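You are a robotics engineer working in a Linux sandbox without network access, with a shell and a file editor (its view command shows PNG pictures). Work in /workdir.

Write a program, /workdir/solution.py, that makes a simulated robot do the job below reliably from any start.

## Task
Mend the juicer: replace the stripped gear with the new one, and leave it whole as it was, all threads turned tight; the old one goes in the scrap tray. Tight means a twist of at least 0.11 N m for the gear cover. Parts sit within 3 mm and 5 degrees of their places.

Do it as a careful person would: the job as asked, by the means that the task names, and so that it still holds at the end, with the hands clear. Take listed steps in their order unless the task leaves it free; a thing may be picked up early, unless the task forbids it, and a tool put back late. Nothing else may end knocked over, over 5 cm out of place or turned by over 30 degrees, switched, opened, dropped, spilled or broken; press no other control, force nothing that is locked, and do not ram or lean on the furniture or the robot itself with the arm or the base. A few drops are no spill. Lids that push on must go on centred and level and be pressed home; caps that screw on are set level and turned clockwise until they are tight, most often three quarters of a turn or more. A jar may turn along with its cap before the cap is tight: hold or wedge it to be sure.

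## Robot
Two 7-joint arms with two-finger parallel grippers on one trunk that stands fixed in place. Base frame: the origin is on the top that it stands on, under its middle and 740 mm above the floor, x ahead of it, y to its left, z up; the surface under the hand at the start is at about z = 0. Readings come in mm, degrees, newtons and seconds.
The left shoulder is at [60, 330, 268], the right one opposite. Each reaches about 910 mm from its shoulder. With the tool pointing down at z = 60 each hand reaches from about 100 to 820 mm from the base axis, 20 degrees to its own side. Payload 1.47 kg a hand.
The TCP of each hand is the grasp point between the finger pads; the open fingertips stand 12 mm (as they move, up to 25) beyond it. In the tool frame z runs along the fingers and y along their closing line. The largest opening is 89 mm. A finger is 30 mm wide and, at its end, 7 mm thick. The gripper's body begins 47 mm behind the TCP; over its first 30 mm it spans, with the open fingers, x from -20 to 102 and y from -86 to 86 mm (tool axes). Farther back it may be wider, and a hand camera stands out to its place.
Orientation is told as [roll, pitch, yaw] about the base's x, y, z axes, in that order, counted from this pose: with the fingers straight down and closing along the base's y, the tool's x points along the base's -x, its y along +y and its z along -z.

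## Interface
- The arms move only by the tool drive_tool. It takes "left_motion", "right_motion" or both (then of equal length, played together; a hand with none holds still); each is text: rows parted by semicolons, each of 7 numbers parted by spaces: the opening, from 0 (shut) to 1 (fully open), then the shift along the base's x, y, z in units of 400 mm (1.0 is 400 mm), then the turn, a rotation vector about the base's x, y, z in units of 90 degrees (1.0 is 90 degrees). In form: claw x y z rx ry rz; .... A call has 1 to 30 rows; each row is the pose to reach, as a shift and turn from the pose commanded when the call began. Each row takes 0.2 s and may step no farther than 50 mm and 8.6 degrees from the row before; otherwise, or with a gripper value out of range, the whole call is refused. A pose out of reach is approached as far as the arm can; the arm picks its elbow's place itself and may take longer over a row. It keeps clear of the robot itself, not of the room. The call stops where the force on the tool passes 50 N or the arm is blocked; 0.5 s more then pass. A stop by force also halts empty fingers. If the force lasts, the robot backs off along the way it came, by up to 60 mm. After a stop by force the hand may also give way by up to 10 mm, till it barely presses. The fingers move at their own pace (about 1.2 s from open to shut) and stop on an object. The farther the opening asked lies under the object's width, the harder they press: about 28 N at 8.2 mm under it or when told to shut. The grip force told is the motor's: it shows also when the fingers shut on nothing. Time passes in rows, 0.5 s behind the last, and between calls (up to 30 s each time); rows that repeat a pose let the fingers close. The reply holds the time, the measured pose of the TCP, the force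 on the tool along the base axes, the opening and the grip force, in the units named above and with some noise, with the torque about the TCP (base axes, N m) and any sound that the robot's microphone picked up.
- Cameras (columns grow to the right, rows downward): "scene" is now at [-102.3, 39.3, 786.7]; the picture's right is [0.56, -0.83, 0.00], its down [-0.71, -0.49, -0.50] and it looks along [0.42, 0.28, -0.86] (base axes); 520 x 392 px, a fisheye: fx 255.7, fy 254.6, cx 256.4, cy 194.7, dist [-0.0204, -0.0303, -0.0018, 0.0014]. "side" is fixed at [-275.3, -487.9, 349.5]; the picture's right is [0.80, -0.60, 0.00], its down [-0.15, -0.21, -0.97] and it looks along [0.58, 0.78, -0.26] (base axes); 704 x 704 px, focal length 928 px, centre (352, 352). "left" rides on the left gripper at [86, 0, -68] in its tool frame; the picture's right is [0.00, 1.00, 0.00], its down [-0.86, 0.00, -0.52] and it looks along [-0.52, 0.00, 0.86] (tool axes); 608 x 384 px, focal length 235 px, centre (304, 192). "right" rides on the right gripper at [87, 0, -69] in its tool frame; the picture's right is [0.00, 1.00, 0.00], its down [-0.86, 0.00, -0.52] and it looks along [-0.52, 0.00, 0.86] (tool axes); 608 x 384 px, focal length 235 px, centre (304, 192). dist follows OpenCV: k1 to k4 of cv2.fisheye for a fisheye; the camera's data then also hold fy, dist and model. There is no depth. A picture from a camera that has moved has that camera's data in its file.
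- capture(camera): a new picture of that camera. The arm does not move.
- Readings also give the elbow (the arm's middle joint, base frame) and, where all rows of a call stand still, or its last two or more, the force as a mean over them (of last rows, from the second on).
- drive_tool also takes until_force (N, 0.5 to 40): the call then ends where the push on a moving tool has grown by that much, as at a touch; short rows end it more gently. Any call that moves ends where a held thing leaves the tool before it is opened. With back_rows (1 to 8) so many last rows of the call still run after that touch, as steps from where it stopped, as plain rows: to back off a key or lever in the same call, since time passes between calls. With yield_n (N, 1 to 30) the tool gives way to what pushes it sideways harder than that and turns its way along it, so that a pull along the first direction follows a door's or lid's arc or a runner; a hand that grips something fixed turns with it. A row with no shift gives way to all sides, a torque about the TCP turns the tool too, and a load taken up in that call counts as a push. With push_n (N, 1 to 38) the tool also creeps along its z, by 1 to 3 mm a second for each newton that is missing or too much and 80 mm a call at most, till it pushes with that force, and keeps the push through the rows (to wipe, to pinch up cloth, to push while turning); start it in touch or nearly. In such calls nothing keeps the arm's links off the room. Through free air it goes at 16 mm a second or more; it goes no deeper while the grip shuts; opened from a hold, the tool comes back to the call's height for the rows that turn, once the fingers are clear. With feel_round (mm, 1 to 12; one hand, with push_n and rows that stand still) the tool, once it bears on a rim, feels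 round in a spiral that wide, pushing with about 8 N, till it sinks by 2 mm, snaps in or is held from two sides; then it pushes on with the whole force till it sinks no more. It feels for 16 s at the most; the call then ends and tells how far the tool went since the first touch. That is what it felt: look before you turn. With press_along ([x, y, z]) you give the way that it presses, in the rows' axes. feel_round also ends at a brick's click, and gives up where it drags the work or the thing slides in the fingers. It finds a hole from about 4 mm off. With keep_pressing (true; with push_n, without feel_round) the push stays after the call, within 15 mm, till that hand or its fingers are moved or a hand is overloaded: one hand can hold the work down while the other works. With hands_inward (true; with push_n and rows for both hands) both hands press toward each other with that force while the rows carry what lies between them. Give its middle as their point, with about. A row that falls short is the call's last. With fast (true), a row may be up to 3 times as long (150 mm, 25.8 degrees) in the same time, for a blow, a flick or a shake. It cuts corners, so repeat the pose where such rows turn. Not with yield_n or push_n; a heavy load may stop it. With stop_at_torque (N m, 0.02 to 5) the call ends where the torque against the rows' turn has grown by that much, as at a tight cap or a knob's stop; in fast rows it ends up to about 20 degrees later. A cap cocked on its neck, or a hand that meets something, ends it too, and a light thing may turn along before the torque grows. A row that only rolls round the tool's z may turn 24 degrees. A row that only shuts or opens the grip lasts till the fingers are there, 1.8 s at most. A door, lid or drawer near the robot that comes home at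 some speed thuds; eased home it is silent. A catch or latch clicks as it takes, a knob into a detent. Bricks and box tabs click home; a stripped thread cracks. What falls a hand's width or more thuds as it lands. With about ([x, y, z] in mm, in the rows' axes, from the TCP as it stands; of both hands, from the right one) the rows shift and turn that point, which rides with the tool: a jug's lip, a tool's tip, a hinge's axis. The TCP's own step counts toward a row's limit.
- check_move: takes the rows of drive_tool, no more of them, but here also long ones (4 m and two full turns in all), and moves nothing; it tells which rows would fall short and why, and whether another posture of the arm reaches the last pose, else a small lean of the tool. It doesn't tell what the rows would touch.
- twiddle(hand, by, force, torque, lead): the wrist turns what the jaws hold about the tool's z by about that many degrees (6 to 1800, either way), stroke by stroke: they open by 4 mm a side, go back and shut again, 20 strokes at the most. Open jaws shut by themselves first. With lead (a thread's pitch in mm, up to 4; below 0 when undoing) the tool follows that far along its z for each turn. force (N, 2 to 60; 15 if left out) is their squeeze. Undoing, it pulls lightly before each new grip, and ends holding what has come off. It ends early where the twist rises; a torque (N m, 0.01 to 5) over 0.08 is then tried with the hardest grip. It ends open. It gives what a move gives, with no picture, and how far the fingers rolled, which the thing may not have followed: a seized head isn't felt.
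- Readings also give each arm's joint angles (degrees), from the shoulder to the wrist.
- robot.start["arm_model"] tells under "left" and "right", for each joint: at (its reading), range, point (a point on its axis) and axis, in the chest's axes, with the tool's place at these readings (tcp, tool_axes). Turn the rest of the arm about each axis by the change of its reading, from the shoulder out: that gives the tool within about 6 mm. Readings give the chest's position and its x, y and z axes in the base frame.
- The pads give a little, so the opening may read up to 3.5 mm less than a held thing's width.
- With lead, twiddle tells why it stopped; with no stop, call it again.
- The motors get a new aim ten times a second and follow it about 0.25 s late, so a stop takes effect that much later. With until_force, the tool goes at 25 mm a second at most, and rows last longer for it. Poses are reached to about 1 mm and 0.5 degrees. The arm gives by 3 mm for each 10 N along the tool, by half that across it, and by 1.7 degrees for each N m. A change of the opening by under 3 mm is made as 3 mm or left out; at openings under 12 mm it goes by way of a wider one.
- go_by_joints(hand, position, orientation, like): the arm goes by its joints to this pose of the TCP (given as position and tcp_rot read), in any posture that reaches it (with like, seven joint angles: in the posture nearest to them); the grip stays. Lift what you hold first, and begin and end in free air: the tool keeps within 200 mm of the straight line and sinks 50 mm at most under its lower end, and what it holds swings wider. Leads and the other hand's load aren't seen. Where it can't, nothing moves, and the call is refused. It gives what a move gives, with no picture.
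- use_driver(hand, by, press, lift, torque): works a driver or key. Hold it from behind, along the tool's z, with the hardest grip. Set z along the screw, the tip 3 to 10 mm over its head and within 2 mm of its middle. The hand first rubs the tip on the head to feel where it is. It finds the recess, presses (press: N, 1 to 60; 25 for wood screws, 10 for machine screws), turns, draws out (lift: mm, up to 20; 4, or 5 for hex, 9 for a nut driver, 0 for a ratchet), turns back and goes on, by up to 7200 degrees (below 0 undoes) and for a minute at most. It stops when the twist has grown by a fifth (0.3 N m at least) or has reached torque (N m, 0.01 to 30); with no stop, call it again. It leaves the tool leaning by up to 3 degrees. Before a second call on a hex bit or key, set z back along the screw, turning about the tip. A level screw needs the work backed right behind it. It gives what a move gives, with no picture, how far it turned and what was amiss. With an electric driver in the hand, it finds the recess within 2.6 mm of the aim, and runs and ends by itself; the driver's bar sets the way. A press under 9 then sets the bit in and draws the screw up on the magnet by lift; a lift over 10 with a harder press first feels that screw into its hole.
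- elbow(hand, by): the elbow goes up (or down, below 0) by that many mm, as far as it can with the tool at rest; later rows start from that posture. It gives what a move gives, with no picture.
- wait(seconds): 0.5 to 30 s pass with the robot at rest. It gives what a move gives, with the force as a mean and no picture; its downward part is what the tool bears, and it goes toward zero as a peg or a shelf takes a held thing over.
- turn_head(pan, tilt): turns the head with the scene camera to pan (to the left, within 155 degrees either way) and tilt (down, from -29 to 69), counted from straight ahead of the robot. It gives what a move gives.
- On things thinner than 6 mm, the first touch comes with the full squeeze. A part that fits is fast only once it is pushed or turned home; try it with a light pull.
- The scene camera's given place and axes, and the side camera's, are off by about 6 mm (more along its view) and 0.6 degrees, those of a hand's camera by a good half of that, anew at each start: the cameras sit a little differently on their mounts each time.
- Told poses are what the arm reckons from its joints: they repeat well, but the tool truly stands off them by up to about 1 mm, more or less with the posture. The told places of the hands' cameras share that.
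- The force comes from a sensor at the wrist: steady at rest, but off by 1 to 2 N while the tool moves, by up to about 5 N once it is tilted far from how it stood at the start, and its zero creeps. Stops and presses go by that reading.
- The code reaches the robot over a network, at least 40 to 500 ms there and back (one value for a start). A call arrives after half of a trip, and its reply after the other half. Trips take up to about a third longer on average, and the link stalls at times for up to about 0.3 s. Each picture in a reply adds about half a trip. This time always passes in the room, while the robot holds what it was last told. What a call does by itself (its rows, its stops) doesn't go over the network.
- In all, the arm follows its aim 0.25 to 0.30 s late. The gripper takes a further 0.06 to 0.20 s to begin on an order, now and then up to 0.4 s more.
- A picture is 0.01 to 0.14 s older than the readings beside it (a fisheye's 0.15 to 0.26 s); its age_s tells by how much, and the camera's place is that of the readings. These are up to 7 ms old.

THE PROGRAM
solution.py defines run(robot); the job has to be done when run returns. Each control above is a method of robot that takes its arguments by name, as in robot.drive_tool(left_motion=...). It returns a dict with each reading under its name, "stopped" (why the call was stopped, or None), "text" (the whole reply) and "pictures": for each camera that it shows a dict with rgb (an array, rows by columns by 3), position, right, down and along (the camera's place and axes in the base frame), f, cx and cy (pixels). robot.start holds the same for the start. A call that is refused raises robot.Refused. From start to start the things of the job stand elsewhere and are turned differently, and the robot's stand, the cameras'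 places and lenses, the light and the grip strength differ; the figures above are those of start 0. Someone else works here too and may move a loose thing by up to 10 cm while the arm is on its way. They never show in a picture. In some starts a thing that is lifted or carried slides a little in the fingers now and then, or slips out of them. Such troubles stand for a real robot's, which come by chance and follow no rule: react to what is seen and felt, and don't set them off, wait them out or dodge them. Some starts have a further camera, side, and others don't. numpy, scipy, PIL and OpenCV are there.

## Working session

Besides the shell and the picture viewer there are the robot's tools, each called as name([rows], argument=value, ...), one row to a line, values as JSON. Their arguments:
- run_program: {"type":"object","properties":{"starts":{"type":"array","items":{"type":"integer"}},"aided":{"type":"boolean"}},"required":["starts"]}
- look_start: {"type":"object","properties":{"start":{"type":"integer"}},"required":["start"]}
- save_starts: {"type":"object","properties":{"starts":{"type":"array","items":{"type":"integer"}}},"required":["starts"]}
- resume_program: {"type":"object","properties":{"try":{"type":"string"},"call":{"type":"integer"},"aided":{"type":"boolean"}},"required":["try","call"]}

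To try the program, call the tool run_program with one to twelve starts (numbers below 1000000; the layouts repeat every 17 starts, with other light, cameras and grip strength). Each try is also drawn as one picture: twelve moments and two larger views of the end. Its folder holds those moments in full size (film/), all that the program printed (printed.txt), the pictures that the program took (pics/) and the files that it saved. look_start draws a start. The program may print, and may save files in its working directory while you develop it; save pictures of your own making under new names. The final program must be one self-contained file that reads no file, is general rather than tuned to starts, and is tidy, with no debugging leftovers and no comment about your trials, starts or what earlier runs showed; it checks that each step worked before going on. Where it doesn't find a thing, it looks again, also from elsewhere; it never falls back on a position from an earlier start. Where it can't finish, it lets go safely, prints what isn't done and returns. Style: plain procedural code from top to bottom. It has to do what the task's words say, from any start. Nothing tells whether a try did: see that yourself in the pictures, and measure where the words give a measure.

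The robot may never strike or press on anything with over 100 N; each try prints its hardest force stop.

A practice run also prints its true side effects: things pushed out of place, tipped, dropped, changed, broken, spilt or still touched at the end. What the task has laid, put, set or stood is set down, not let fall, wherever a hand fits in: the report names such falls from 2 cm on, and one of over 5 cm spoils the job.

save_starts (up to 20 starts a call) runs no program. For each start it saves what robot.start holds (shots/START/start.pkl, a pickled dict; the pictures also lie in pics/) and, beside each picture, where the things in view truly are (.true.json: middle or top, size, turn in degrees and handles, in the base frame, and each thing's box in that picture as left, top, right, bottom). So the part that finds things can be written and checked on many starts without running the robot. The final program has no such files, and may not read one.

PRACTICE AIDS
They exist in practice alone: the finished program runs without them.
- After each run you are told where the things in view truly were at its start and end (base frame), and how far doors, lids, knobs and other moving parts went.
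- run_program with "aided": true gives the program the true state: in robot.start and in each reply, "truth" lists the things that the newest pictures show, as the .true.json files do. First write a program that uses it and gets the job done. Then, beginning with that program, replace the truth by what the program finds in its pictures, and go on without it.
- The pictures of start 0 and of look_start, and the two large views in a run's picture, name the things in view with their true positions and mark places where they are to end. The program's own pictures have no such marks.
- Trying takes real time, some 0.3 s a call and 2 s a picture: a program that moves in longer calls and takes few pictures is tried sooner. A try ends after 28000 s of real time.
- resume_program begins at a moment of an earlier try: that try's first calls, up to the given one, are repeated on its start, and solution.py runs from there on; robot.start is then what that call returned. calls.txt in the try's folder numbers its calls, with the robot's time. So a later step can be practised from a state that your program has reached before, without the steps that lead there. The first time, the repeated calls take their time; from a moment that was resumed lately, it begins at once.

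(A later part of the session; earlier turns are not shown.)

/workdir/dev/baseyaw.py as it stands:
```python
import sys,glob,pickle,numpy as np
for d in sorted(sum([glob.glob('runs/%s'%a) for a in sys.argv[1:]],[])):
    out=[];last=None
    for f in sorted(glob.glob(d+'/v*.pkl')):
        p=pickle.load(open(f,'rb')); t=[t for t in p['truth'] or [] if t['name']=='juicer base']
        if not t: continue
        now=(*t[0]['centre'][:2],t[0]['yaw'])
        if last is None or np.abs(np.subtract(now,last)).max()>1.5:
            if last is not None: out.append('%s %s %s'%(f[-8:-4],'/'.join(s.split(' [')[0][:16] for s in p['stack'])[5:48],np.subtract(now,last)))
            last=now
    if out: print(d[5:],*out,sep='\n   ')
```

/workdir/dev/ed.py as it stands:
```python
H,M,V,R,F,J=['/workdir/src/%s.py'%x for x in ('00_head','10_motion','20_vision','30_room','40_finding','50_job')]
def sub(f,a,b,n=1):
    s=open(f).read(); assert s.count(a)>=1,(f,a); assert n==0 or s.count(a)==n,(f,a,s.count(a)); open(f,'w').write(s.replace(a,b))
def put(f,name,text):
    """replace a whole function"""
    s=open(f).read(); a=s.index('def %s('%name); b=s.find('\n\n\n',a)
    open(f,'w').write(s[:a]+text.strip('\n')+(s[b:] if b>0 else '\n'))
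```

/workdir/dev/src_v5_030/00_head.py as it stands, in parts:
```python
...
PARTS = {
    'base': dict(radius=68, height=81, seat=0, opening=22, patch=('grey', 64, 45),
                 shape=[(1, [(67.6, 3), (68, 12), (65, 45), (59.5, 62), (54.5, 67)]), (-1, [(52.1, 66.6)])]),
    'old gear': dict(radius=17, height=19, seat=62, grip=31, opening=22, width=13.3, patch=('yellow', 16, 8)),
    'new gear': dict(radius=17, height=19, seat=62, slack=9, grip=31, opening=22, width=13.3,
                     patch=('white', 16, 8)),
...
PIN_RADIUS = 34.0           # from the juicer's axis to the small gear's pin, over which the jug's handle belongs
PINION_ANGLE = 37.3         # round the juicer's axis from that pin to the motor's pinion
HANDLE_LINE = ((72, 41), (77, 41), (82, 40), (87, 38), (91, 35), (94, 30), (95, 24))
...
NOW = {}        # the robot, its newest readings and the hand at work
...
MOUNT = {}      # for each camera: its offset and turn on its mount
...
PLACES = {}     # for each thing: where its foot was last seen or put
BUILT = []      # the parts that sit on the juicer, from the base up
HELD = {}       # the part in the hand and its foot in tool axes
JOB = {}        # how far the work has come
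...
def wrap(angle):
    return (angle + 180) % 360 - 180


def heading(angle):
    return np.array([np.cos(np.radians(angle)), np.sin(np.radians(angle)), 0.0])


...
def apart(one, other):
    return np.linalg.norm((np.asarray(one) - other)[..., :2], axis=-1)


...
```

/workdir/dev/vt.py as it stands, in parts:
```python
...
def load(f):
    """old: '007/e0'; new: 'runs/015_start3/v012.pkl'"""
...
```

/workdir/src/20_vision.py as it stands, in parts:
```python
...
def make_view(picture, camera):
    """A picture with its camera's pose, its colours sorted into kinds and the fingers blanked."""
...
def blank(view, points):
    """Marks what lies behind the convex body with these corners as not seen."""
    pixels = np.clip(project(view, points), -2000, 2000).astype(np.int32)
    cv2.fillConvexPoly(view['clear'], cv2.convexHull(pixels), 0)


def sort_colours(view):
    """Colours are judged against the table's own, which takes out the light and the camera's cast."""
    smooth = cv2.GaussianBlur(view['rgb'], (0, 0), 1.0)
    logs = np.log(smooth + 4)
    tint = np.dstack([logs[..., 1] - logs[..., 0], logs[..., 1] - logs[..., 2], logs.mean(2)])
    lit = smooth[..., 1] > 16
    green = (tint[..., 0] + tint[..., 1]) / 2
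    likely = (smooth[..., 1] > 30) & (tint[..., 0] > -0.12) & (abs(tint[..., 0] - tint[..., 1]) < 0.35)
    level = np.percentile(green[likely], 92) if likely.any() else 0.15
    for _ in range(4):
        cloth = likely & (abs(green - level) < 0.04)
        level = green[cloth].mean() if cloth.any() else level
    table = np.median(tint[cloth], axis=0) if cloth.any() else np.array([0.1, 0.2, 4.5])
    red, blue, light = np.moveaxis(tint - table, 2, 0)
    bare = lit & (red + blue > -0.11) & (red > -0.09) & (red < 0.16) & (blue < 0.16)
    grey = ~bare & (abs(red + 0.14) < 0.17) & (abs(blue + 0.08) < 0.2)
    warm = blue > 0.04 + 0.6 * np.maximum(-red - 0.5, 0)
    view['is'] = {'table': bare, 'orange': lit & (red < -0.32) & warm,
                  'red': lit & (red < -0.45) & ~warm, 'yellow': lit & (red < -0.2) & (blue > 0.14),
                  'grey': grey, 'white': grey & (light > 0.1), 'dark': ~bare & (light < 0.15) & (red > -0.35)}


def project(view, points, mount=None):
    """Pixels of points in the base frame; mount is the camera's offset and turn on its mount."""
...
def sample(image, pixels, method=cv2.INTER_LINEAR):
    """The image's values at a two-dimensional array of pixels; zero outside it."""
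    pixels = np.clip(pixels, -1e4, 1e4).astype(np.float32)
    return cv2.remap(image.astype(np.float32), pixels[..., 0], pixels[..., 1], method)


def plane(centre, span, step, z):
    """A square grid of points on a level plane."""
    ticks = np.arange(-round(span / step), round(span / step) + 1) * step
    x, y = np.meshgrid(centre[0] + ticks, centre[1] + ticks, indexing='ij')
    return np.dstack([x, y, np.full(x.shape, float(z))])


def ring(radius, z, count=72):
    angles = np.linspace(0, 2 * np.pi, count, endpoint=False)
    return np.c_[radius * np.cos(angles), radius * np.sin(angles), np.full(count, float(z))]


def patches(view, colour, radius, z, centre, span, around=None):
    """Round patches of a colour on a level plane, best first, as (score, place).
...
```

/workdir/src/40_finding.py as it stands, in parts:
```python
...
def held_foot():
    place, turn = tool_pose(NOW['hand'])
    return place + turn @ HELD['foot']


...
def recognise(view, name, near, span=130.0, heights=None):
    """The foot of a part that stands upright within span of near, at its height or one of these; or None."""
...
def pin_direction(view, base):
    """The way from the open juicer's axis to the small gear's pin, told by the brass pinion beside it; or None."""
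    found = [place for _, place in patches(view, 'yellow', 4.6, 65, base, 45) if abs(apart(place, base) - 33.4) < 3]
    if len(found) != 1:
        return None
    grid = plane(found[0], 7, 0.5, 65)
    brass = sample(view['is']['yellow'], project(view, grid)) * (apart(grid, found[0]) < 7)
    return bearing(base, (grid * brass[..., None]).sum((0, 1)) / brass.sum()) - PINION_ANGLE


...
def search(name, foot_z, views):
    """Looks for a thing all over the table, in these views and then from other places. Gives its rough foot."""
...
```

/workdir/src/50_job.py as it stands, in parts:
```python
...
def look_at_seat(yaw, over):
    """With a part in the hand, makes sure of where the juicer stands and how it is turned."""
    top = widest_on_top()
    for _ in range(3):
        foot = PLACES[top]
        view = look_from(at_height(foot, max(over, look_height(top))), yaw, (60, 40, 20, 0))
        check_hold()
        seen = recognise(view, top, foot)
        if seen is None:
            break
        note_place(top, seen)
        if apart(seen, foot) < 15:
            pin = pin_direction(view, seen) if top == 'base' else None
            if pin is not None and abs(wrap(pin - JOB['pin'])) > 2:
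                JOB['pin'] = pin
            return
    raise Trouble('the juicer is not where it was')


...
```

run_program(starts=[73,76,91,93,94,95,96,97,98,99,100,101], aided=true)

```text
start 73: the program ran to its end; ended at 486 s after 301 calls; force stops 0; side effects: none; picture: runs/031_start73/film.png
truly, at the start (base frame, mm): juicer base middle [335.0, -194.0, 40.0], turned 77.0 degrees; new gear middle [284.0, -51.0, 10.0], turned 12.0 degrees; juice jug middle [338.0, -184.0, 115.0], turned 77.0 degrees; strainer middle [335.0, -194.0, 147.0], turned 77.0 degrees; juicing cone middle [335.0, -194.0, 165.0], turned 77.0 degrees; gear cover middle [335.0, -194.0, 87.0], turned 77.0 degrees; press scrap top [148.0, -77.0, 4.0], turned -136.0 degrees; juicer leaflet middle [246.0, -584.0, 133.0], turned 124.0 degrees; scrap tray middle [148.0, -77.0, 13.0], turned -136.0 degrees
truly, at the end (base frame, mm): juicer base middle [335.0, -194.0, 40.0], turned 77.0 degrees; new gear middle [343.0, -161.0, 72.0], turned -3.0 degrees; juice jug middle [338.0, -185.0, 115.0], turned 73.0 degrees; strainer middle [335.0, -195.0, 147.0], turned 73.0 degrees; juicing cone middle [335.0, -194.0, 165.0], turned 1.0 degrees; gear cover middle [335.0, -194.0, 87.0], turned -71.0 degrees; stripped gear middle [149.0, -76.0, 13.0], turned 91.0 degrees; press scrap top [148.0, -77.0, 4.0], turned -136.0 degrees; scrap tray middle [148.0, -77.0, 13.0], turned -136.0 degrees; juicer leaflet middle [239.0, -586.0, 133.0], turned 126.0 degrees
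Done. The gear cover took a twist of 0.18 N m.
end 301 calls 39 pics 716 s real; cpu 18

start 76: the program ran to its end; ended at 488 s after 303 calls; force stops 0; side effects: none; picture: runs/031_start76/film.png
truly, at the start (base frame, mm): juicer base middle [244.0, 287.0, 40.0], turned -67.0 degrees; new gear middle [261.0, 21.0, 10.0], turned 69.0 degrees; juice jug middle [248.0, 277.0, 115.0], turned -67.0 degrees; strainer middle [244.0, 287.0, 147.0], turned -67.0 degrees; juicing cone middle [244.0, 287.0, 165.0], turned -67.0 degrees; gear cover middle [244.0, 287.0, 87.0], turned -67.0 degrees; press scrap top [157.0, 24.0, 4.0], turned -80.0 degrees; juicer leaflet middle [543.0, 430.0, 133.0], turned -105.0 degrees; scrap tray middle [157.0, 24.0, 13.0], turned -80.0 degrees
truly, at the end (base frame, mm): juicer base middle [244.0, 287.0, 40.0], turned -67.0 degrees; new gear middle [257.0, 256.0, 72.0], turned 84.0 degrees; juice jug middle [248.0, 277.0, 115.0], turned -67.0 degrees; strainer middle [243.0, 287.0, 147.0], turned -67.0 degrees; juicing cone middle [244.0, 287.0, 165.0], turned -67.0 degrees; gear cover middle [244.0, 287.0, 87.0], turned -177.0 degrees; stripped gear middle [163.0, 28.0, 13.0], turned -66.0 degrees; press scrap top [157.0, 24.0, 4.0], turned -80.0 degrees; juicer leaflet middle [543.0, 430.0, 133.0], turned -105.0 degrees; scrap tray middle [157.0, 24.0, 13.0], turned -80.0 degrees
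Done. The gear cover took a twist of 0.18 N m.
end 303 calls 40 pics 655 s real; cpu 18

start 91: the program ran to its end; ended at 476 s after 304 calls; force stops 0; side effects: none; picture: runs/031_start91/film.png
truly, at the start (base frame, mm): juicer base middle [310.0, -61.0, 40.0], turned 74.0 degrees; new gear middle [332.0, -243.0, 10.0], turned 148.0 degrees; juice jug middle [313.0, -51.0, 115.0], turned 74.0 degrees; strainer middle [310.0, -61.0, 147.0], turned 74.0 degrees; juicing cone middle [310.0, -61.0, 165.0], turned 74.0 degrees; gear cover middle [310.0, -61.0, 87.0], turned 74.0 degrees; press scrap top [165.0, 46.0, 4.0], turned -142.0 degrees; scrap tray middle [165.0, 46.0, 13.0], turned -142.0 degrees
truly, at the end (base frame, mm): juicer base middle [310.0, -61.0, 40.0], turned 74.0 degrees; new gear middle [320.0, -29.0, 72.0], turned 163.0 degrees; juice jug middle [314.0, -51.0, 115.0], turned 71.0 degrees; strainer middle [311.0, -61.0, 147.0], turned 71.0 degrees; juicing cone middle [310.0, -62.0, 165.0], turned 75.0 degrees; gear cover middle [310.0, -61.0, 87.0], turned -75.0 degrees; stripped gear middle [164.0, 42.0, 14.0], turned 74.0 degrees; press scrap top [165.0, 46.0, 4.0], turned -142.0 degrees; scrap tray middle [165.0, 46.0, 13.0], turned -142.0 degrees; ring gear middle [-14.0, 127.0, 29.0], turned 135.0 degrees
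Done. The gear cover took a twist of 0.19 N m.
end 304 calls 39 pics 709 s real; cpu 18

start 93: the program ran to its end; ended at 535 s after 296 calls; force stops 0; side effects: none; picture: runs/031_start93/film.png
truly, at the start (base frame, mm): juicer base middle [244.0, 287.0, 40.0], turned -67.0 degrees; new gear middle [261.0, 21.0, 10.0], turned 69.0 degrees; juice jug middle [248.0, 277.0, 115.0], turned -67.0 degrees; strainer middle [244.0, 287.0, 147.0], turned -67.0 degrees; juicing cone middle [244.0, 287.0, 165.0], turned -67.0 degrees; gear cover middle [244.0, 287.0, 87.0], turned -67.0 degrees; press scrap top [157.0, 24.0, 4.0], turned -81.0 degrees; juicer leaflet middle [543.0, 430.0, 133.0], turned -105.0 degrees
truly, at the end (base frame, mm): juicer base middle [244.0, 287.0, 40.0], turned -67.0 degrees; new gear middle [257.0, 256.0, 72.0], turned 85.0 degrees; juice jug middle [247.0, 277.0, 115.0], turned -67.0 degrees; strainer middle [243.0, 287.0, 147.0], turned -67.0 degrees; juicing cone middle [243.0, 287.0, 165.0], turned -62.0 degrees; gear cover middle [244.0, 287.0, 87.0], turned 146.0 degrees; stripped gear middle [163.0, 28.0, 14.0], turned -67.0 degrees; press scrap top [157.0, 24.0, 4.0], turned -81.0 degrees; juicer leaflet middle [543.0, 430.0, 133.0], turned -105.0 degrees; scrap tray middle [157.0, 24.0, 13.0], turned -81.0 degrees
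Done. The gear cover took a twist of 0.19 N m.
end 296 calls 39 pics 723 s real; cpu 18

start 94: the program ran to its end; ended at 446 s after 309 calls; force stops 0; side effects: none; picture: runs/031_start94/film.png
truly, at the start (base frame, mm): juicer base middle [279.0, 275.0, 40.0], turned -154.0 degrees; new gear middle [165.0, 118.0, 10.0], turned -96.0 degrees; juice jug middle [270.0, 271.0, 115.0], turned -154.0 degrees; strainer middle [279.0, 275.0, 147.0], turned -154.0 degrees; juicing cone middle [279.0, 275.0, 165.0], turned -154.0 degrees; gear cover middle [279.0, 275.0, 87.0], turned -154.0 degrees; press scrap top [143.0, -11.0, 4.0], turned -10.0 degrees; drill leaflet middle [539.0, -520.0, 133.0], turned -90.0 degrees; juicer leaflet middle [526.0, 362.0, 133.0], turned -89.0 degrees; nylon planet gear middle [270.0, -330.0, 19.0], turned -90.0 degrees; steel planet gear middle [270.0, -380.0, 19.0], turned -90.0 degrees; planet carrier middle [265.0, -260.0, 23.0], turned -90.0 degrees
truly, at the end (base frame, mm): juicer base middle [279.0, 275.0, 40.0], turned -154.0 degrees; new gear middle [248.0, 260.0, 72.0], turned -66.0 degrees; juice jug middle [269.0, 270.0, 115.0], turned -154.0 degrees; strainer middle [279.0, 275.0, 147.0], turned -154.0 degrees; juicing cone middle [280.0, 276.0, 165.0], turned -154.0 degrees; gear cover middle [279.0, 275.0, 87.0], turned -140.0 degrees; stripped gear middle [142.0, -6.0, 13.0], turned -169.0 degrees; press scrap top [143.0, -11.0, 4.0], turned -10.0 degrees; juicer leaflet middle [526.0, 362.0, 133.0], turned -89.0 degrees; scrap tray middle [143.0, -11.0, 13.0], turned -10.0 degrees
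Done. The gear cover took a twist of 0.18 N m.
end 309 calls 42 pics 645 s real; cpu 18

start 95: the program ran to its end; ended at 521 s after 301 calls; force stops 0; side effects: none; picture: runs/031_start95/film.png
truly, at the start (base frame, mm): juicer base middle [170.0, 182.0, 40.0], turned -86.0 degrees; new gear middle [241.0, -51.0, 10.0], turned 81.0 degrees; juice jug middle [171.0, 171.0, 115.0], turned -86.0 degrees; strainer middle [170.0, 182.0, 147.0], turned -86.0 degrees; juicing cone middle [170.0, 182.0, 165.0], turned -86.0 degrees; gear cover middle [170.0, 182.0, 87.0], turned -86.0 degrees; press scrap top [235.0, -200.0, 4.0], turned -90.0 degrees; juicer leaflet middle [489.0, 417.0, 133.0], turned -99.0 degrees; scrap tray middle [235.0, -200.0, 13.0], turned -90.0 degrees
truly, at the end (base frame, mm): juicer base middle [170.0, 182.0, 40.0], turned -86.0 degrees; new gear middle [172.0, 148.0, 72.0], turned 81.0 degrees; juice jug middle [171.0, 171.0, 115.0], turned -86.0 degrees; strainer middle [170.0, 182.0, 147.0], turned -86.0 degrees; juicing cone middle [170.0, 182.0, 165.0], turned -56.0 degrees; gear cover middle [170.0, 182.0, 87.0], turned 155.0 degrees; stripped gear middle [238.0, -199.0, 14.0], turned -86.0 degrees; press scrap top [235.0, -200.0, 4.0], turned -90.0 degrees; juicer leaflet middle [489.0, 417.0, 133.0], turned -99.0 degrees
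Done. The gear cover took a twist of 0.18 N m.
end 301 calls 39 pics 720 s real; cpu 19

start 96: the program ran to its end; ended at 486 s after 307 calls; force stops 0; side effects: none; picture: runs/031_start96/film.png
truly, at the start (base frame, mm): juicer base middle [182.0, 25.0, 40.0], turned -90.0 degrees; new gear middle [186.0, -96.0, 10.0], turned -29.0 degrees; juice jug middle [182.0, 14.0, 115.0], turned -90.0 degrees; strainer middle [182.0, 25.0, 147.0], turned -90.0 degrees; juicing cone middle [182.0, 25.0, 165.0], turned -90.0 degrees; gear cover middle [182.0, 25.0, 87.0], turned -90.0 degrees; press scrap top [251.0, -274.0, 4.0], turned -152.0 degrees; juicer leaflet middle [463.0, 252.0, 133.0], turned -98.0 degrees; scrap tray middle [251.0, -274.0, 13.0], turned -152.0 degrees; ring gear middle [270.0, -450.0, 29.0], turned -90.0 degrees
truly, at the end (base frame, mm): juicer base middle [182.0, 24.0, 40.0], turned -90.0 degrees; new gear middle [182.0, -10.0, 72.0], turned 1.0 degrees; juice jug middle [181.0, 14.0, 115.0], turned -90.0 degrees; strainer middle [181.0, 25.0, 147.0], turned -90.0 degrees; juicing cone middle [182.0, 25.0, 165.0], turned -15.0 degrees; gear cover middle [182.0, 24.0, 87.0], turned -12.0 degrees; stripped gear middle [253.0, -275.0, 13.0], turned -105.0 degrees; press scrap top [251.0, -274.0, 4.0], turned -152.0 degrees; scrap tray middle [251.0, -274.0, 13.0], turned -152.0 degrees; juicer leaflet middle [463.0, 252.0, 133.0], turned -98.0 degrees
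Done. The gear cover took a twist of 0.18 N m.
end 307 calls 41 pics 655 s real; cpu 18

start 97: the program ran to its end; ended at 488 s after 305 calls; force stops 0; side effects: none; picture: runs/031_start97/film.png
truly, at the start (base frame, mm): juicer base middle [347.0, 184.0, 40.0], turned -108.0 degrees; new gear middle [95.0, -49.0, 10.0], turned -167.0 degrees; drive gear middle [347.0, 184.0, 122.0], turned -108.0 degrees; juice jug middle [344.0, 174.0, 115.0], turned -108.0 degrees; strainer middle [347.0, 184.0, 147.0], turned -108.0 degrees; juicing cone middle [347.0, 184.0, 165.0], turned -108.0 degrees; gear cover middle [347.0, 184.0, 87.0], turned -108.0 degrees; press scrap top [206.0, 39.0, 4.0], turned 110.0 degrees; juicer leaflet middle [659.0, 142.0, 133.0], turned -141.0 degrees; scrap tray middle [206.0, 39.0, 13.0], turned 110.0 degrees
truly, at the end (base frame, mm): juicer base middle [347.0, 184.0, 40.0], turned -108.0 degrees; new gear middle [336.0, 152.0, 72.0], turned -62.0 degrees; drive gear middle [347.0, 184.0, 122.0], turned -107.0 degrees; juice jug middle [343.0, 174.0, 115.0], turned -108.0 degrees; strainer middle [347.0, 185.0, 147.0], turned -108.0 degrees; juicing cone middle [347.0, 184.0, 165.0], turned -107.0 degrees; gear cover middle [347.0, 184.0, 87.0], turned -48.0 degrees; stripped gear middle [205.0, 41.0, 13.0], turned -122.0 degrees; press scrap top [206.0, 39.0, 4.0], turned 110.0 degrees; scrap tray middle [206.0, 39.0, 13.0], turned 110.0 degrees; juicer leaflet middle [659.0, 142.0, 133.0], turned -141.0 degrees
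Done. The gear cover took a twist of 0.18 N m.
end 305 calls 40 pics 720 s real; cpu 18

start 98: the program ran to its end; ended at 435 s after 298 calls; force stops 0; side effects: none; picture: runs/031_start98/film.png
truly, at the start (base frame, mm): juicer base middle [328.0, -125.0, 40.0], turned 90.0 degrees; new gear middle [139.0, -89.0, 10.0], turned 149.0 degrees; juice jug middle [328.0, -114.0, 115.0], turned 90.0 degrees; strainer middle [328.0, -125.0, 147.0], turned 90.0 degrees; juicing cone middle [328.0, -125.0, 165.0], turned 90.0 degrees; gear cover middle [328.0, -125.0, 87.0], turned 90.0 degrees; press scrap top [159.0, 52.0, 4.0], turned -144.0 degrees; scrap tray middle [159.0, 52.0, 13.0], turned -144.0 degrees
truly, at the end (base frame, mm): juicer base middle [328.0, -125.0, 40.0], turned 90.0 degrees; new gear middle [328.0, -91.0, 72.0], turned 75.0 degrees; juice jug middle [329.0, -114.0, 115.0], turned 91.0 degrees; strainer middle [329.0, -125.0, 147.0], turned 91.0 degrees; juicing cone middle [329.0, -125.0, 165.0], turned 90.0 degrees; gear cover middle [328.0, -125.0, 87.0], turned -56.0 degrees; stripped gear middle [155.0, 49.0, 13.0], turned 165.0 degrees; press scrap top [159.0, 52.0, 4.0], turned -144.0 degrees; scrap tray middle [159.0, 52.0, 13.0], turned -144.0 degrees
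Done. The gear cover took a twist of 0.17 N m.
end 298 calls 39 pics 604 s real; cpu 18

start 99: the program ran to its end; ended at 508 s after 318 calls; force stops 0; side effects: none; picture: runs/031_start99/film.png
truly, at the start (base frame, mm): juicer base middle [406.0, -53.0, 40.0], turned 138.0 degrees; new gear middle [135.0, 82.0, 10.0], turned 21.0 degrees; juice jug middle [398.0, -46.0, 115.0], turned 138.0 degrees; strainer middle [406.0, -53.0, 147.0], turned 138.0 degrees; juicing cone middle [406.0, -53.0, 165.0], turned 138.0 degrees; gear cover middle [406.0, -53.0, 87.0], turned 138.0 degrees; press scrap top [127.0, -57.0, 4.0], turned 132.0 degrees; juicer leaflet middle [369.0, -486.0, 133.0], turned 137.0 degrees; scrap tray middle [127.0, -57.0, 13.0], turned 132.0 degrees
truly, at the end (base frame, mm): juicer base middle [406.0, -54.0, 40.0], turned 138.0 degrees; new gear middle [381.0, -31.0, 72.0], turned 111.0 degrees; juice jug middle [399.0, -46.0, 115.0], turned 138.0 degrees; strainer middle [407.0, -53.0, 147.0], turned 138.0 degrees; juicing cone middle [407.0, -53.0, 165.0], turned 108.0 degrees; gear cover middle [406.0, -54.0, 87.0], turned 173.0 degrees; stripped gear middle [128.0, -55.0, 14.0], turned 48.0 degrees; press scrap top [127.0, -57.0, 4.0], turned 132.0 degrees; scrap tray middle [127.0, -57.0, 13.0], turned 132.0 degrees
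Done. The gear cover took a twist of 0.16 N m.
end 318 calls 42 pics 704 s real; cpu 19

start 100: the program ran to its end; ended at 579 s after 338 calls; force stops 0; side effects: none; picture: runs/031_start100/film.png
truly, at the start (base frame, mm): juicer base middle [193.0, 58.0, 40.0], turned -52.0 degrees; new gear middle [109.0, -83.0, 10.0], turned -84.0 degrees; juice jug middle [199.0, 49.0, 115.0], turned -52.0 degrees; strainer middle [193.0, 58.0, 147.0], turned -52.0 degrees; juicing cone middle [193.0, 58.0, 165.0], turned -52.0 degrees; gear cover middle [193.0, 58.0, 87.0], turned -52.0 degrees; press scrap top [192.0, -216.0, 4.0], turned 104.0 degrees; juicer leaflet middle [573.0, 262.0, 133.0], turned -88.0 degrees; scrap tray middle [192.0, -216.0, 13.0], turned 104.0 degrees
truly, at the end (base frame, mm): juicer base middle [192.0, 58.0, 40.0], turned -52.0 degrees; new gear middle [213.0, 31.0, 72.0], turned 140.0 degrees; drive gear middle [192.0, 58.0, 122.0], turned -7.0 degrees; juice jug middle [200.0, 49.0, 115.0], turned -52.0 degrees; strainer middle [193.0, 58.0, 147.0], turned -52.0 degrees; juicing cone middle [192.0, 58.0, 165.0], turned -36.0 degrees; gear cover middle [192.0, 58.0, 87.0], turned 4.0 degrees; stripped gear middle [198.0, -213.0, 14.0], turned 158.0 degrees; press scrap top [192.0, -216.0, 4.0], turned 104.0 degrees; scrap tray middle [192.0, -216.0, 13.0], turned 104.0 degrees
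Done. The gear cover took a twist of 0.18 N m.
end 338 calls 47 pics 773 s real; cpu 20

start 101: the program ran to its end; ended at 478 s after 326 calls; force stops 0; side effects: none; picture: runs/031_start101/film.png
truly, at the start (base frame, mm): juicer base middle [133.0, 186.0, 40.0], turned -30.0 degrees; new gear middle [271.0, -17.0, 10.0], turned -83.0 degrees; juice jug middle [142.0, 181.0, 115.0], turned -30.0 degrees; strainer middle [133.0, 186.0, 147.0], turned -30.0 degrees; juicing cone middle [133.0, 186.0, 165.0], turned -30.0 degrees; gear cover middle [133.0, 186.0, 87.0], turned -30.0 degrees; press scrap top [342.0, 130.0, 4.0], turned -73.0 degrees; drill leaflet middle [411.0, 749.0, 133.0], turned 45.0 degrees; nylon planet gear middle [467.0, 424.0, 19.0], turned 45.0 degrees; steel planet gear middle [502.0, 460.0, 19.0], turned 45.0 degrees; planet carrier middle [421.0, 371.0, 23.0], turned 45.0 degrees; scrap tray middle [342.0, 130.0, 13.0], turned -73.0 degrees; nylon planet gear middle [502.0, 389.0, 19.0], turned 45.0 degrees; steel planet gear middle [537.0, 424.0, 19.0], turned 45.0 degrees; drill nose middle [650.0, 509.0, 67.0], turned 45.0 degrees; gear board middle [474.0, 361.0, 12.0], turned 135.0 degrees
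truly, at the end (base frame, mm): juicer base middle [133.0, 186.0, 40.0], turned -30.0 degrees; new gear middle [162.0, 169.0, 72.0], turned -155.0 degrees; juice jug middle [142.0, 180.0, 115.0], turned -31.0 degrees; strainer middle [133.0, 186.0, 147.0], turned -31.0 degrees; juicing cone middle [133.0, 186.0, 165.0], turned -30.0 degrees; gear cover middle [133.0, 186.0, 87.0], turned -28.0 degrees; stripped gear middle [341.0, 131.0, 14.0], turned -30.0 degrees; press scrap top [342.0, 130.0, 4.0], turned -73.0 degrees; scrap tray middle [342.0, 130.0, 13.0], turned -73.0 degrees; ring gear middle [410.0, 297.0, 29.0], turned 45.0 degrees; planet carrier middle [421.0, 371.0, 23.0], turned 45.0 degrees; wear plate middle [484.0, 308.0, 23.0], turned 45.0 degrees; juicer leaflet middle [-234.0, 13.0, 133.0], turned 50.0 degrees
Done. The gear cover took a twist of 0.19 N m.
end 326 calls 43 pics 672 s real; cpu 19
```

```bash
cd /workdir && for s in 73 91 98; do echo == $s; grep -nE "handle_direction|pin_direction|> move|T juice jug|T juicer base|H juice jug|leaflet" runs/031_start$s/log.txt | cut -c1-150 | awk '{k=$0; sub(/^[0-9]+: */,"",k); if(k!=p) print; p=k}' | head -70; done
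```

```text
== 73
6:            T juicer base [335.0 -194.0 40.0] tilt 0 yaw 77.0 footz 0.0 
38:      < handle_direction [334.6 -193.8 89.0] = 76.66 
43:      < handle_direction [334.6 -193.8 89.0] = 76.83 
49:> move cone table
84:> move jug table
94:         < handle_direction [334.7 -193.7 89.0] = 76.70 
101:            H juice jug in tool [75.9 -0.3 18.6] tilt 0 footz 192.0
108:               H juice jug in tool [76.2 -0.2 18.7] tilt 0 footz 21.0
111:               H juice jug in tool [75.9 0.2 18.8] tilt 0 footz 0.0
115:                  H juice jug in tool [76.1 0.2 18.7] tilt 0 footz 0.0
126:      < handle_direction [424.7 10.8 -0.0] = None 
127:> move cover table
244:> move drive gear table
279:> move old gear tray
319:> move new gear base
343:         < pin_direction [334.8 -193.8 0.0] = 74.12 
371:> move drive gear base
395:         < pin_direction [334.4 -194.0 0.0] = 72.83 
412:> move cover base
436:         < pin_direction [334.2 -193.8 0.0] = None 
558:> move jug base
567:         < handle_direction [424.7 10.9 0.0] = 136.73 
574:            H juice jug in tool [76.0 0.1 18.5] tilt 0 footz 17.0
580:            H juice jug in tool [75.9 -0.3 18.2] tilt 0 footz 206.0
583:            H juice jug in tool [75.8 -0.4 18.5] tilt 0 footz 132.0
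586:            H juice jug in tool [76.5 -0.2 18.8] tilt 0 footz 89.0
601:      < handle_direction [334.1 -194.6 89.0] = 71.97 
602:> move cone base
== 91
6:            T juicer base [310.0 -61.0 40.0] tilt 0 yaw 74.0 footz 0.0 
38:      < handle_direction [309.8 -62.0 89.0] = 73.99 
43:      < handle_direction [309.8 -62.0 89.0] = 74.17 
49:> move cone table
84:> move jug table
94:         < handle_direction [309.7 -62.0 89.0] = 73.82 
101:            H juice jug in tool [73.8 -0.1 17.9] tilt 0 footz 192.0
108:               H juice jug in tool [73.4 0.1 18.6] tilt 0 footz 22.0
111:               H juice jug in tool [74.0 0.1 18.5] tilt 0 footz 0.0
115:                  H juice jug in tool [73.6 -0.8 18.6] tilt 0 footz 0.0
126:      < handle_direction [470.3 -140.1 0.0] = None 
127:> move cover table
244:> move drive gear table
279:> move old gear tray
319:> move new gear base
343:         < pin_direction [310.2 -61.9 0.0] = 73.34 
371:> move drive gear base
395:         < pin_direction [309.9 -62.0 0.0] = 72.81 
416:> move cover base
440:         < pin_direction [309.1 -62.0 0.0] = 70.69 
564:> move jug base
573:         < handle_direction [470.2 -139.8 0.0] = 73.89 
580:            H juice jug in tool [73.9 -0.5 19.7] tilt 0 footz 18.0
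586:            H juice jug in tool [73.8 -0.5 19.9] tilt 0 footz 205.0
589:            H juice jug in tool [74.4 -0.7 19.8] tilt 0 footz 132.0
592:            H juice jug in tool [74.0 -0.6 19.7] tilt 0 footz 89.0
596:            H juice jug in tool [74.0 -0.5 19.8] tilt 0 footz 89.0
607:      < handle_direction [310.3 -61.9 89.0] = 69.66 
608:> move cone base
== 98
6:            T juicer base [328.0 -125.0 40.0] tilt 0 yaw 90.0 footz 0.0 
38:      < handle_direction [328.3 -124.7 89.0] = 90.03 
43:      < handle_direction [328.3 -124.7 89.0] = 90.20 
49:> move cone table
84:> move jug table
94:         < handle_direction [328.0 -124.5 89.0] = 89.91 
101:            H juice jug in tool [75.8 -0.1 18.6] tilt 0 footz 191.0
108:               H juice jug in tool [75.2 0.2 19.4] tilt 0 footz 22.0
111:               H juice jug in tool [75.9 0.1 19.3] tilt 0 footz 0.0
115:                  H juice jug in tool [75.8 -0.8 19.4] tilt 0 footz 0.0
126:      < handle_direction [500.9 -79.8 -0.0] = None 
127:> move cover table
246:> move drive gear table
281:> move old gear tray
321:> move new gear base
345:         < pin_direction [328.9 -124.6 0.0] = None 
363:> move drive gear base
387:         < pin_direction [328.5 -124.7 0.0] = None 
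404:> move cover base
428:         < pin_direction [328.4 -124.6 0.0] = None 
552:> move jug base
561:         < handle_direction [500.7 -79.9 0.0] = 89.98 
568:            H juice jug in tool [75.8 0.3 18.3] tilt 0 footz 17.0
574:            H juice jug in tool [76.0 -0.3 18.1] tilt 0 footz 206.0
577:            H juice jug in tool [75.9 -0.9 18.2] tilt 0 footz 131.0
580:            H juice jug in tool [75.9 -0.7 18.7] tilt 0 footz 89.0
584:            H juice jug in tool [75.1 -0.7 18.5] tilt 0 footz 89.0
595:      < handle_direction [328.7 -124.5 89.0] = 90.21 
596:> move cone base
```

```bash
cd /workdir && cat > dev/pinerr.py <<'E'
import sys,glob,re,numpy as np,collections
res=collections.defaultdict(list)
for d in sorted(sum([glob.glob('runs/%s'%a) for a in sys.argv[1:]],[])):
    try: L=open(d+'/log.txt').read().split('\n')
    except: continue
    yaw=None;mv=None;y0=None;v=None
    for l in L:
        m=re.search(r'T juicer base .* yaw (\S+)',l)
        if m:
            yaw=float(m.group(1)); y0=yaw if y0 is None else y0
        if l.startswith('> move'): mv=l[7:]
        m=re.search(r'capture (v\d+)',l)
        if m: v=m.group(1)
        m=re.search(r'pin_direction .* = (\S+)',l)
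        if m and yaw is not None:
            res[mv].append((np.nan if m.group(1)=='None' else (float(m.group(1))-yaw+180)%360-180,d[5:],v,yaw-y0))
for k,r in res.items():
    e=np.array([x[0] for x in r]); ok=~np.isnan(e)
    print(k,len(e),'found',ok.sum(),'mean %.2f sd %.2f'%(e[ok].mean(),e[ok].std()),'max',np.round(np.sort(abs(e[ok]))[-8:],1))
    print('   ',[(round(x[0],1),x[1],x[2]) for x in r if abs(x[0])>2.2])
    print('   base turned:',[(x[3],x[1]) for x in r if abs(x[3])>0])
E
python dev/pinerr.py '02[5-9]_*' '03*_*'; python dev/baseyaw.py '02[5-9]_*' '03*_*' | head -80
```

```text
new gear base 71 found 59 mean -0.72 sd 0.75 max [1.2 1.4 1.5 1.7 2.  2.9 2.9 3.5]
    [(-3.5, '026_start56', 'v022'), (-2.9, '029_start73', 'v023'), (-2.9, '031_start73', 'v023')]
   base turned: [(5.0, '030_start93')]
drive gear base 71 found 60 mean -0.39 sd 0.93 max [1.1 1.1 1.2 1.2 2.  2.9 3.6 4.2]
    [(-2.9, '026_start56', 'v025'), (-3.6, '030_start73', 'v026'), (-4.2, '031_start73', 'v026')]
   base turned: [(-8.0, '026_start52'), (-8.0, '026_start52'), (4.0, '026_start55'), (5.0, '030_start93')]
cover base 68 found 26 mean -0.23 sd 1.11 max [1.  1.  1.1 1.2 1.7 1.9 3.1 3.3]
    [(-3.1, '026_start56', 'v028'), (-3.3, '031_start91', 'v029')]
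   base turned: [(-8.0, '026_start52'), (4.0, '026_start55'), (5.0, '030_start93')]
026_start52
   v024 new gear ba/check_part new g/examine new ge [ 2. -8. -9.]
026_start55
   v024 new gear ba/check_part new g/examine new ge [-1. -5.  4.]
027_start52
   v035 jug base/check_part jug/examine jug [-26.  31. -15.]
028_start65
   v033 cover base/screw_tight /regrip_cover 194 [-1.  2. -1.]
029_start73
   v033 cover base/screw_tight /regrip_cover 194 [-2. -1. -3.]
029_start74
   v033 cover base/check_part cover/examine cover [ 1. -2. -5.]
030_start73
   v031 cover base/screw_tight /regrip_cover 195 [-1. -1. -2.]
030_start91
   v032 cover base/screw_tight /regrip_cover 195 [-1. -1. -2.]
030_start93
   v015 cover table/unscrew /regrip_cover -20 [-3.  1.  3.]
   v016 cover table/check_part cover/examine cover [-2.  1.  2.]
```

```bash
cd /workdir && cat dev/show.py; cat > dev/pinshow.py <<'E'
import sys,pickle,numpy as np,cv2
sys.path.insert(0,'.')
src=''.join(open('src/'+f).read() for f in ['00_head.py','10_motion.py','20_vision.py','30_room.py','40_finding.py','50_job.py']); exec(src)
tiles=[]
for a in sys.argv[1:]:
    p=pickle.load(open('runs/%s.pkl'%a,'rb')); NOW.update(p['now']); MOUNT[p['camera']]=p['mount']
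    v=make_view(p['pic'],p['camera'])
    t=[t for t in p['truth'] if t['name']=='juicer base'][0]; b=np.r_[t['centre'][:2],0.]
    base=recognise(v,'base',b)
    g=plane(base,60,0.3,65); px=project(v,g)
    im=sample(v['rgb'],px,cv2.INTER_CUBIC).clip(0,255).astype(np.uint8)
    ye=sample(v['is']['yellow'],px)>0.5
    im2=im.copy(); im2[ye]=[255,0,255]
    for im_ in (im,im2):
        for ang,r,c in ((t['yaw']+PINION_ANGLE,33.4,(0,255,0)),(t['yaw'],34,(255,0,0))):
            q=(r*heading(ang))/0.3+200; cv2.circle(im_,(int(q[1]),int(q[0])),2,c,-1)
    tiles.append(np.vstack([im,im2])); print(a,t['yaw'],pin_direction(v,base), v['at']-base)
cv2.imwrite('pics/a.png',np.hstack(tiles)[...,::-1])
E
python dev/pinshow.py 031_start73/v023 031_start73/v026 031_start91/v029 031_start91/v026
```

```text
exec(open('dev/vt.py').read())
ims=[]
for f in sys.argv[1:]:
    v=load(f'runs/{f}.pkl'); im=v['rgb'][:,:,::-1].astype(np.uint8).copy()
    if im.shape[:2]!=(384,608): im=cv2.resize(im,(608,384))
    cv2.putText(im,v['name'],(4,14),0,.5,(0,255,255)); ims.append(im)
sheet(ims,2 if len(ims)<5 else 3)
031_start73/v023 77.0 74.11916792144027 [-27.98822797  -0.23655158 228.29787674]
031_start73/v026 77.0 73.02737467806625 [-26.91350628   0.56245181 243.99844773]
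031_start91/v029 74.0 70.73273736300135 [-26.64951648  -1.58293285 337.39998053]
031_start91/v026 74.0 72.9918693111253 [-27.13196181  -0.60753653 243.998854  ]
```

View /workdir/pics/a.png

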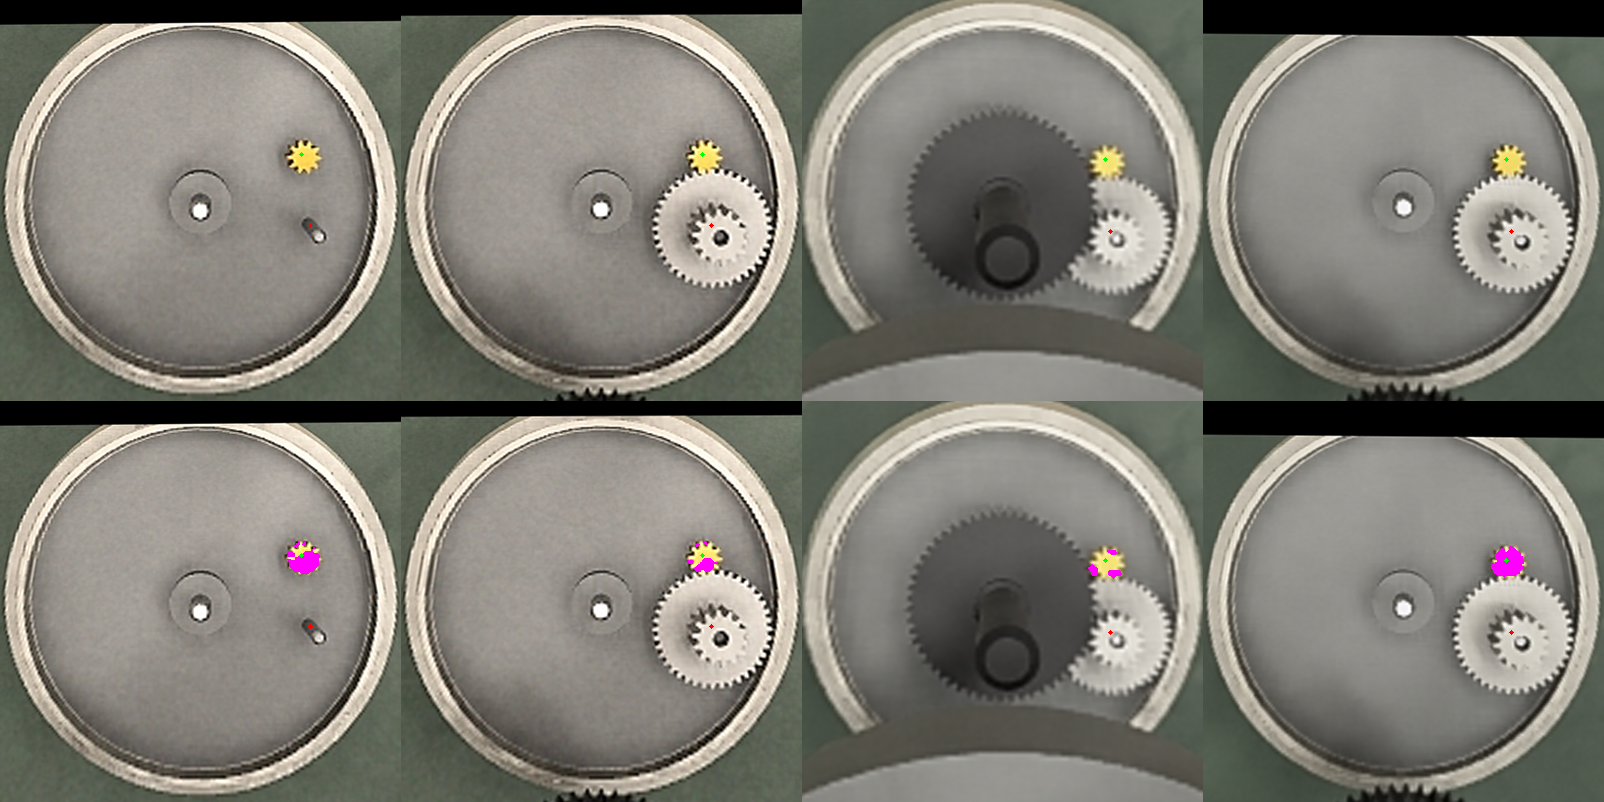

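```bash
cd /workdir && python - <<'E'
exec(open('dev/ed.py').read())
sub(V,"""    view['is'] = {'table': bare, 'orange': lit & (red < -0.32) & warm,
""","""    view['is'] = {'table': bare, 'orange': lit & (red < -0.32) & warm, 'brass': lit & (red < 0.05) & (blue > 0.1),
""")
sub(F,"patches(view, 'yellow', 4.6, 65, base, 45)","patches(view, 'brass', 4.6, 65, base, 45)")
sub(F,"sample(view['is']['yellow'], project(view, grid)) * (apart(grid, found[0]) < 7)","sample(view['is']['brass'], project(view, grid)) * (apart(grid, found[0]) < 7)")
E
cat > dev/pinall.py <<'E'
import sys,pickle,glob,numpy as np,cv2,collections
from multiprocessing import Pool
src=''.join(open('src/'+f).read() for f in ['00_head.py','10_motion.py','20_vision.py','30_room.py','40_finding.py','50_job.py']); exec(src)
def one(d):
    out=[]
    for f in sorted(glob.glob(d+'/v0[2-9]*.pkl')):
        p=pickle.load(open(f,'rb'))
        if not p['stack'] or not p['stack'][-1].startswith('look_at_seat') or 'cover' in p['built']: continue
        t=[t for t in p['truth'] or [] if t['name']=='juicer base']
        if not t: continue
        t=t[0]; NOW.update(p['now']); MOUNT[p['camera']]=p['mount']; PLACES.clear()
        v=make_view(p['pic'],p['camera']); part=PARTS[p['held']['name']]; HELD.update(p['held'])
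        blank(v, held_foot() + np.vstack([ring(part['radius'] + 8, z, 24) for z in (-8, part['height'])]))
        base=recognise(v,'base',np.r_[t['centre'][:2],0.])
        pin=None if base is None else pin_direction(v,base)
        out.append((p['held']['name'],np.nan if pin is None else wrap(pin-t['yaw']),f[5:-4]))
    return out
ds=sorted(sum([glob.glob('runs/%s'%a) for a in sys.argv[1:]],[]))
res=collections.defaultdict(list)
for o in Pool(8).map(one,ds):
    for k,e,f in o: res[k].append((e,f))
for k,r in res.items():
    e=np.array([x[0] for x in r]); ok=~np.isnan(e)
    print(k,len(e),'found',ok.sum(),'mean %.2f sd %.2f'%(e[ok].mean(),e[ok].std()),np.round(np.sort(abs(e[ok]))[-6:],1),[(round(x[0],1),x[1]) for x in r if abs(x[0])>1.6])
E
OMP_NUM_THREADS=1 python dev/pinall.py '02[5-9]_*' '03*_*'
```

```text
new gear 71 found 70 mean -0.70 sd 0.44 [1.3 1.3 1.3 1.4 1.5 1.5] []
drive gear 71 found 68 mean -0.37 sd 0.70 [1.5 1.6 1.7 1.8 1.8 1.9] [(np.float64(-1.8), '029_start73/v027'), (np.float64(-1.9), '029_start74/v026'), (np.float64(-1.7), '030_start73/v026'), (np.float64(-1.8), '031_start73/v026')]
cover 68 found 40 mean -0.57 sd 1.03 [1.7 1.7 1.7 1.9 2.6 3.9] [(np.float64(-1.7), '028_start60/v030'), (np.float64(-3.9), '029_start74/v029'), (np.float64(-2.6), '029_start81/v033'), (np.float64(-1.7), '030_start73/v029'), (np.float64(-1.9), '030_start90/v031'), (np.float64(-1.7), '031_start93/v029')]
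```

```bash
cd /workdir && python - <<'E'
exec(open('dev/ed.py').read())
sub(H,"PINION_ANGLE = 37.3 ","PINION_ANGLE = 36.7 ")
sub(J,"""            if pin is not None and abs(wrap(pin - JOB['pin'])) > 2:
""","""            if pin is not None and abs(wrap(pin - JOB['pin'])) > (4 if 'drive gear' in BUILT else 2):
""")
E
grep -n "PINION" src/*; sed -n '/> move cone table/,/> move jug table/p' runs/031_start73/log.txt | cut -c1-170 | head -5; grep -n "leaflet" runs/031_start73/log.txt | head; python - <<'E'
import glob,pickle
last=None
for f in sorted(glob.glob('/workdir/runs/031_start73/v*.pkl')):
    p=pickle.load(open(f,'rb'))
    for t in p['truth']:
        if 'leaflet' in t['name']:
            print(f[-8:],t['name'],t['centre'],t.get('size'),t['yaw'],p['stack'][-2:])
E
```

```text
src/00_head.py:36:PINION_ANGLE = 36.7         # round the juicer's axis from that pin to the motor's pinion
src/40_finding.py:86:    return bearing(base, (grid * brass[..., None]).sum((0, 1)) / brass.sum()) - PINION_ANGLE
> move cone table
   > grip cone
      > examine cone
         #23 check_move every row is in reach
         GAP 141 examine cone
v001.pkl juicer leaflet [239.0, -586.0, 133.0] [420.0, 193.0, 265.0] 126.0 ['calibrate jug', 'examine jug']
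v002.pkl juicer leaflet [239.0, -586.0, 133.0] [420.0, 193.0, 265.0] 126.0 ['survey ', 'calibrate jug']
v003.pkl juicer leaflet [239.0, -586.0, 133.0] [420.0, 193.0, 265.0] 126.0 ['survey ', 'calibrate jug']
v005.pkl juicer leaflet [239.0, -586.0, 133.0] [420.0, 193.0, 265.0] 126.0 ['survey ', 'calibrate jug']
v006.pkl juicer leaflet [239.0, -586.0, 133.0] [420.0, 193.0, 265.0] 126.0 ['survey ', 'calibrate jug']
v009.pkl juicer leaflet [239.0, -586.0, 133.0] [420.0, 193.0, 265.0] 126.0 ['grip cone', 'examine cone']
v013.pkl juicer leaflet [239.0, -586.0, 133.0] [420.0, 193.0, 265.0] 126.0 ['grip cover', 'examine cover']
v014.pkl juicer leaflet [239.0, -586.0, 133.0] [420.0, 193.0, 265.0] 126.0 ['unscrew ', 'regrip_cover 0.06']
v015.pkl juicer leaflet [239.0, -586.0, 133.0] [420.0, 193.0, 265.0] 126.0 ['unscrew ', 'regrip_cover 0.06']
v017.pkl juicer leaflet [239.0, -586.0, 133.0] [420.0, 193.0, 265.0] 126.0 ['grip drive gear', 'examine drive gear']
v019.pkl juicer leaflet [239.0, -586.0, 133.0] [420.0, 193.0, 265.0] 126.0 ['grip old gear', 'examine old gear']
v023.pkl juicer leaflet [239.0, -586.0, 133.0] [420.0, 193.0, 265.0] 126.0 ['bring_to_seat ', 'look_at_seat 0.00 144.40']
v024.pkl juicer leaflet [239.0, -586.0, 133.0] [420.0, 193.0, 265.0] 126.0 ['check_part new gear', 'examine new gear']
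v026.pkl juicer leaflet [239.0, -586.0, 133.0] [420.0, 193.0, 265.0] 126.0 ['bring_to_seat ', 'look_at_seat 0.00 175.20']
v027.pkl juicer leaflet [239.0, -586.0, 133.0] [420.0, 193.0, 265.0] 126.0 ['check_part drive gear', 'examine drive gear']
v030.pkl juicer leaflet [239.0, -586.0, 133.0] [420.0, 193.0, 265.0] 126.0 ['screw_tight ', 'regrip_cover 194.97']
v031.pkl juicer leaflet [239.0, -586.0, 133.0] [420.0, 193.0, 265.0] 126.0 ['screw_tight ', 'regrip_cover 194.97']
v032.pkl juicer leaflet [239.0, -586.0, 133.0] [420.0, 193.0, 265.0] 126.0 ['screw_tight ', 'regrip_cover 194.97']
v033.pkl juicer leaflet [239.0, -586.0, 133.0] [420.0, 193.0, 265.0] 126.0 ['check_part cover', 'examine cover']
v035.pkl juicer leaflet [239.0, -586.0, 133.0] [420.0, 193.0, 265.0] 126.0 ['check_part jug', 'examine jug']
v037.pkl juicer leaflet [239.0, -586.0, 133.0] [420.0, 193.0, 265.0] 126.0 ['bring_to_seat ', 'look_at_seat 0.00 234.00']
v038.pkl juicer leaflet [239.0, -586.0, 133.0] [420.0, 193.0, 265.0] 126.0 ['check_part cone', 'examine cone']
```

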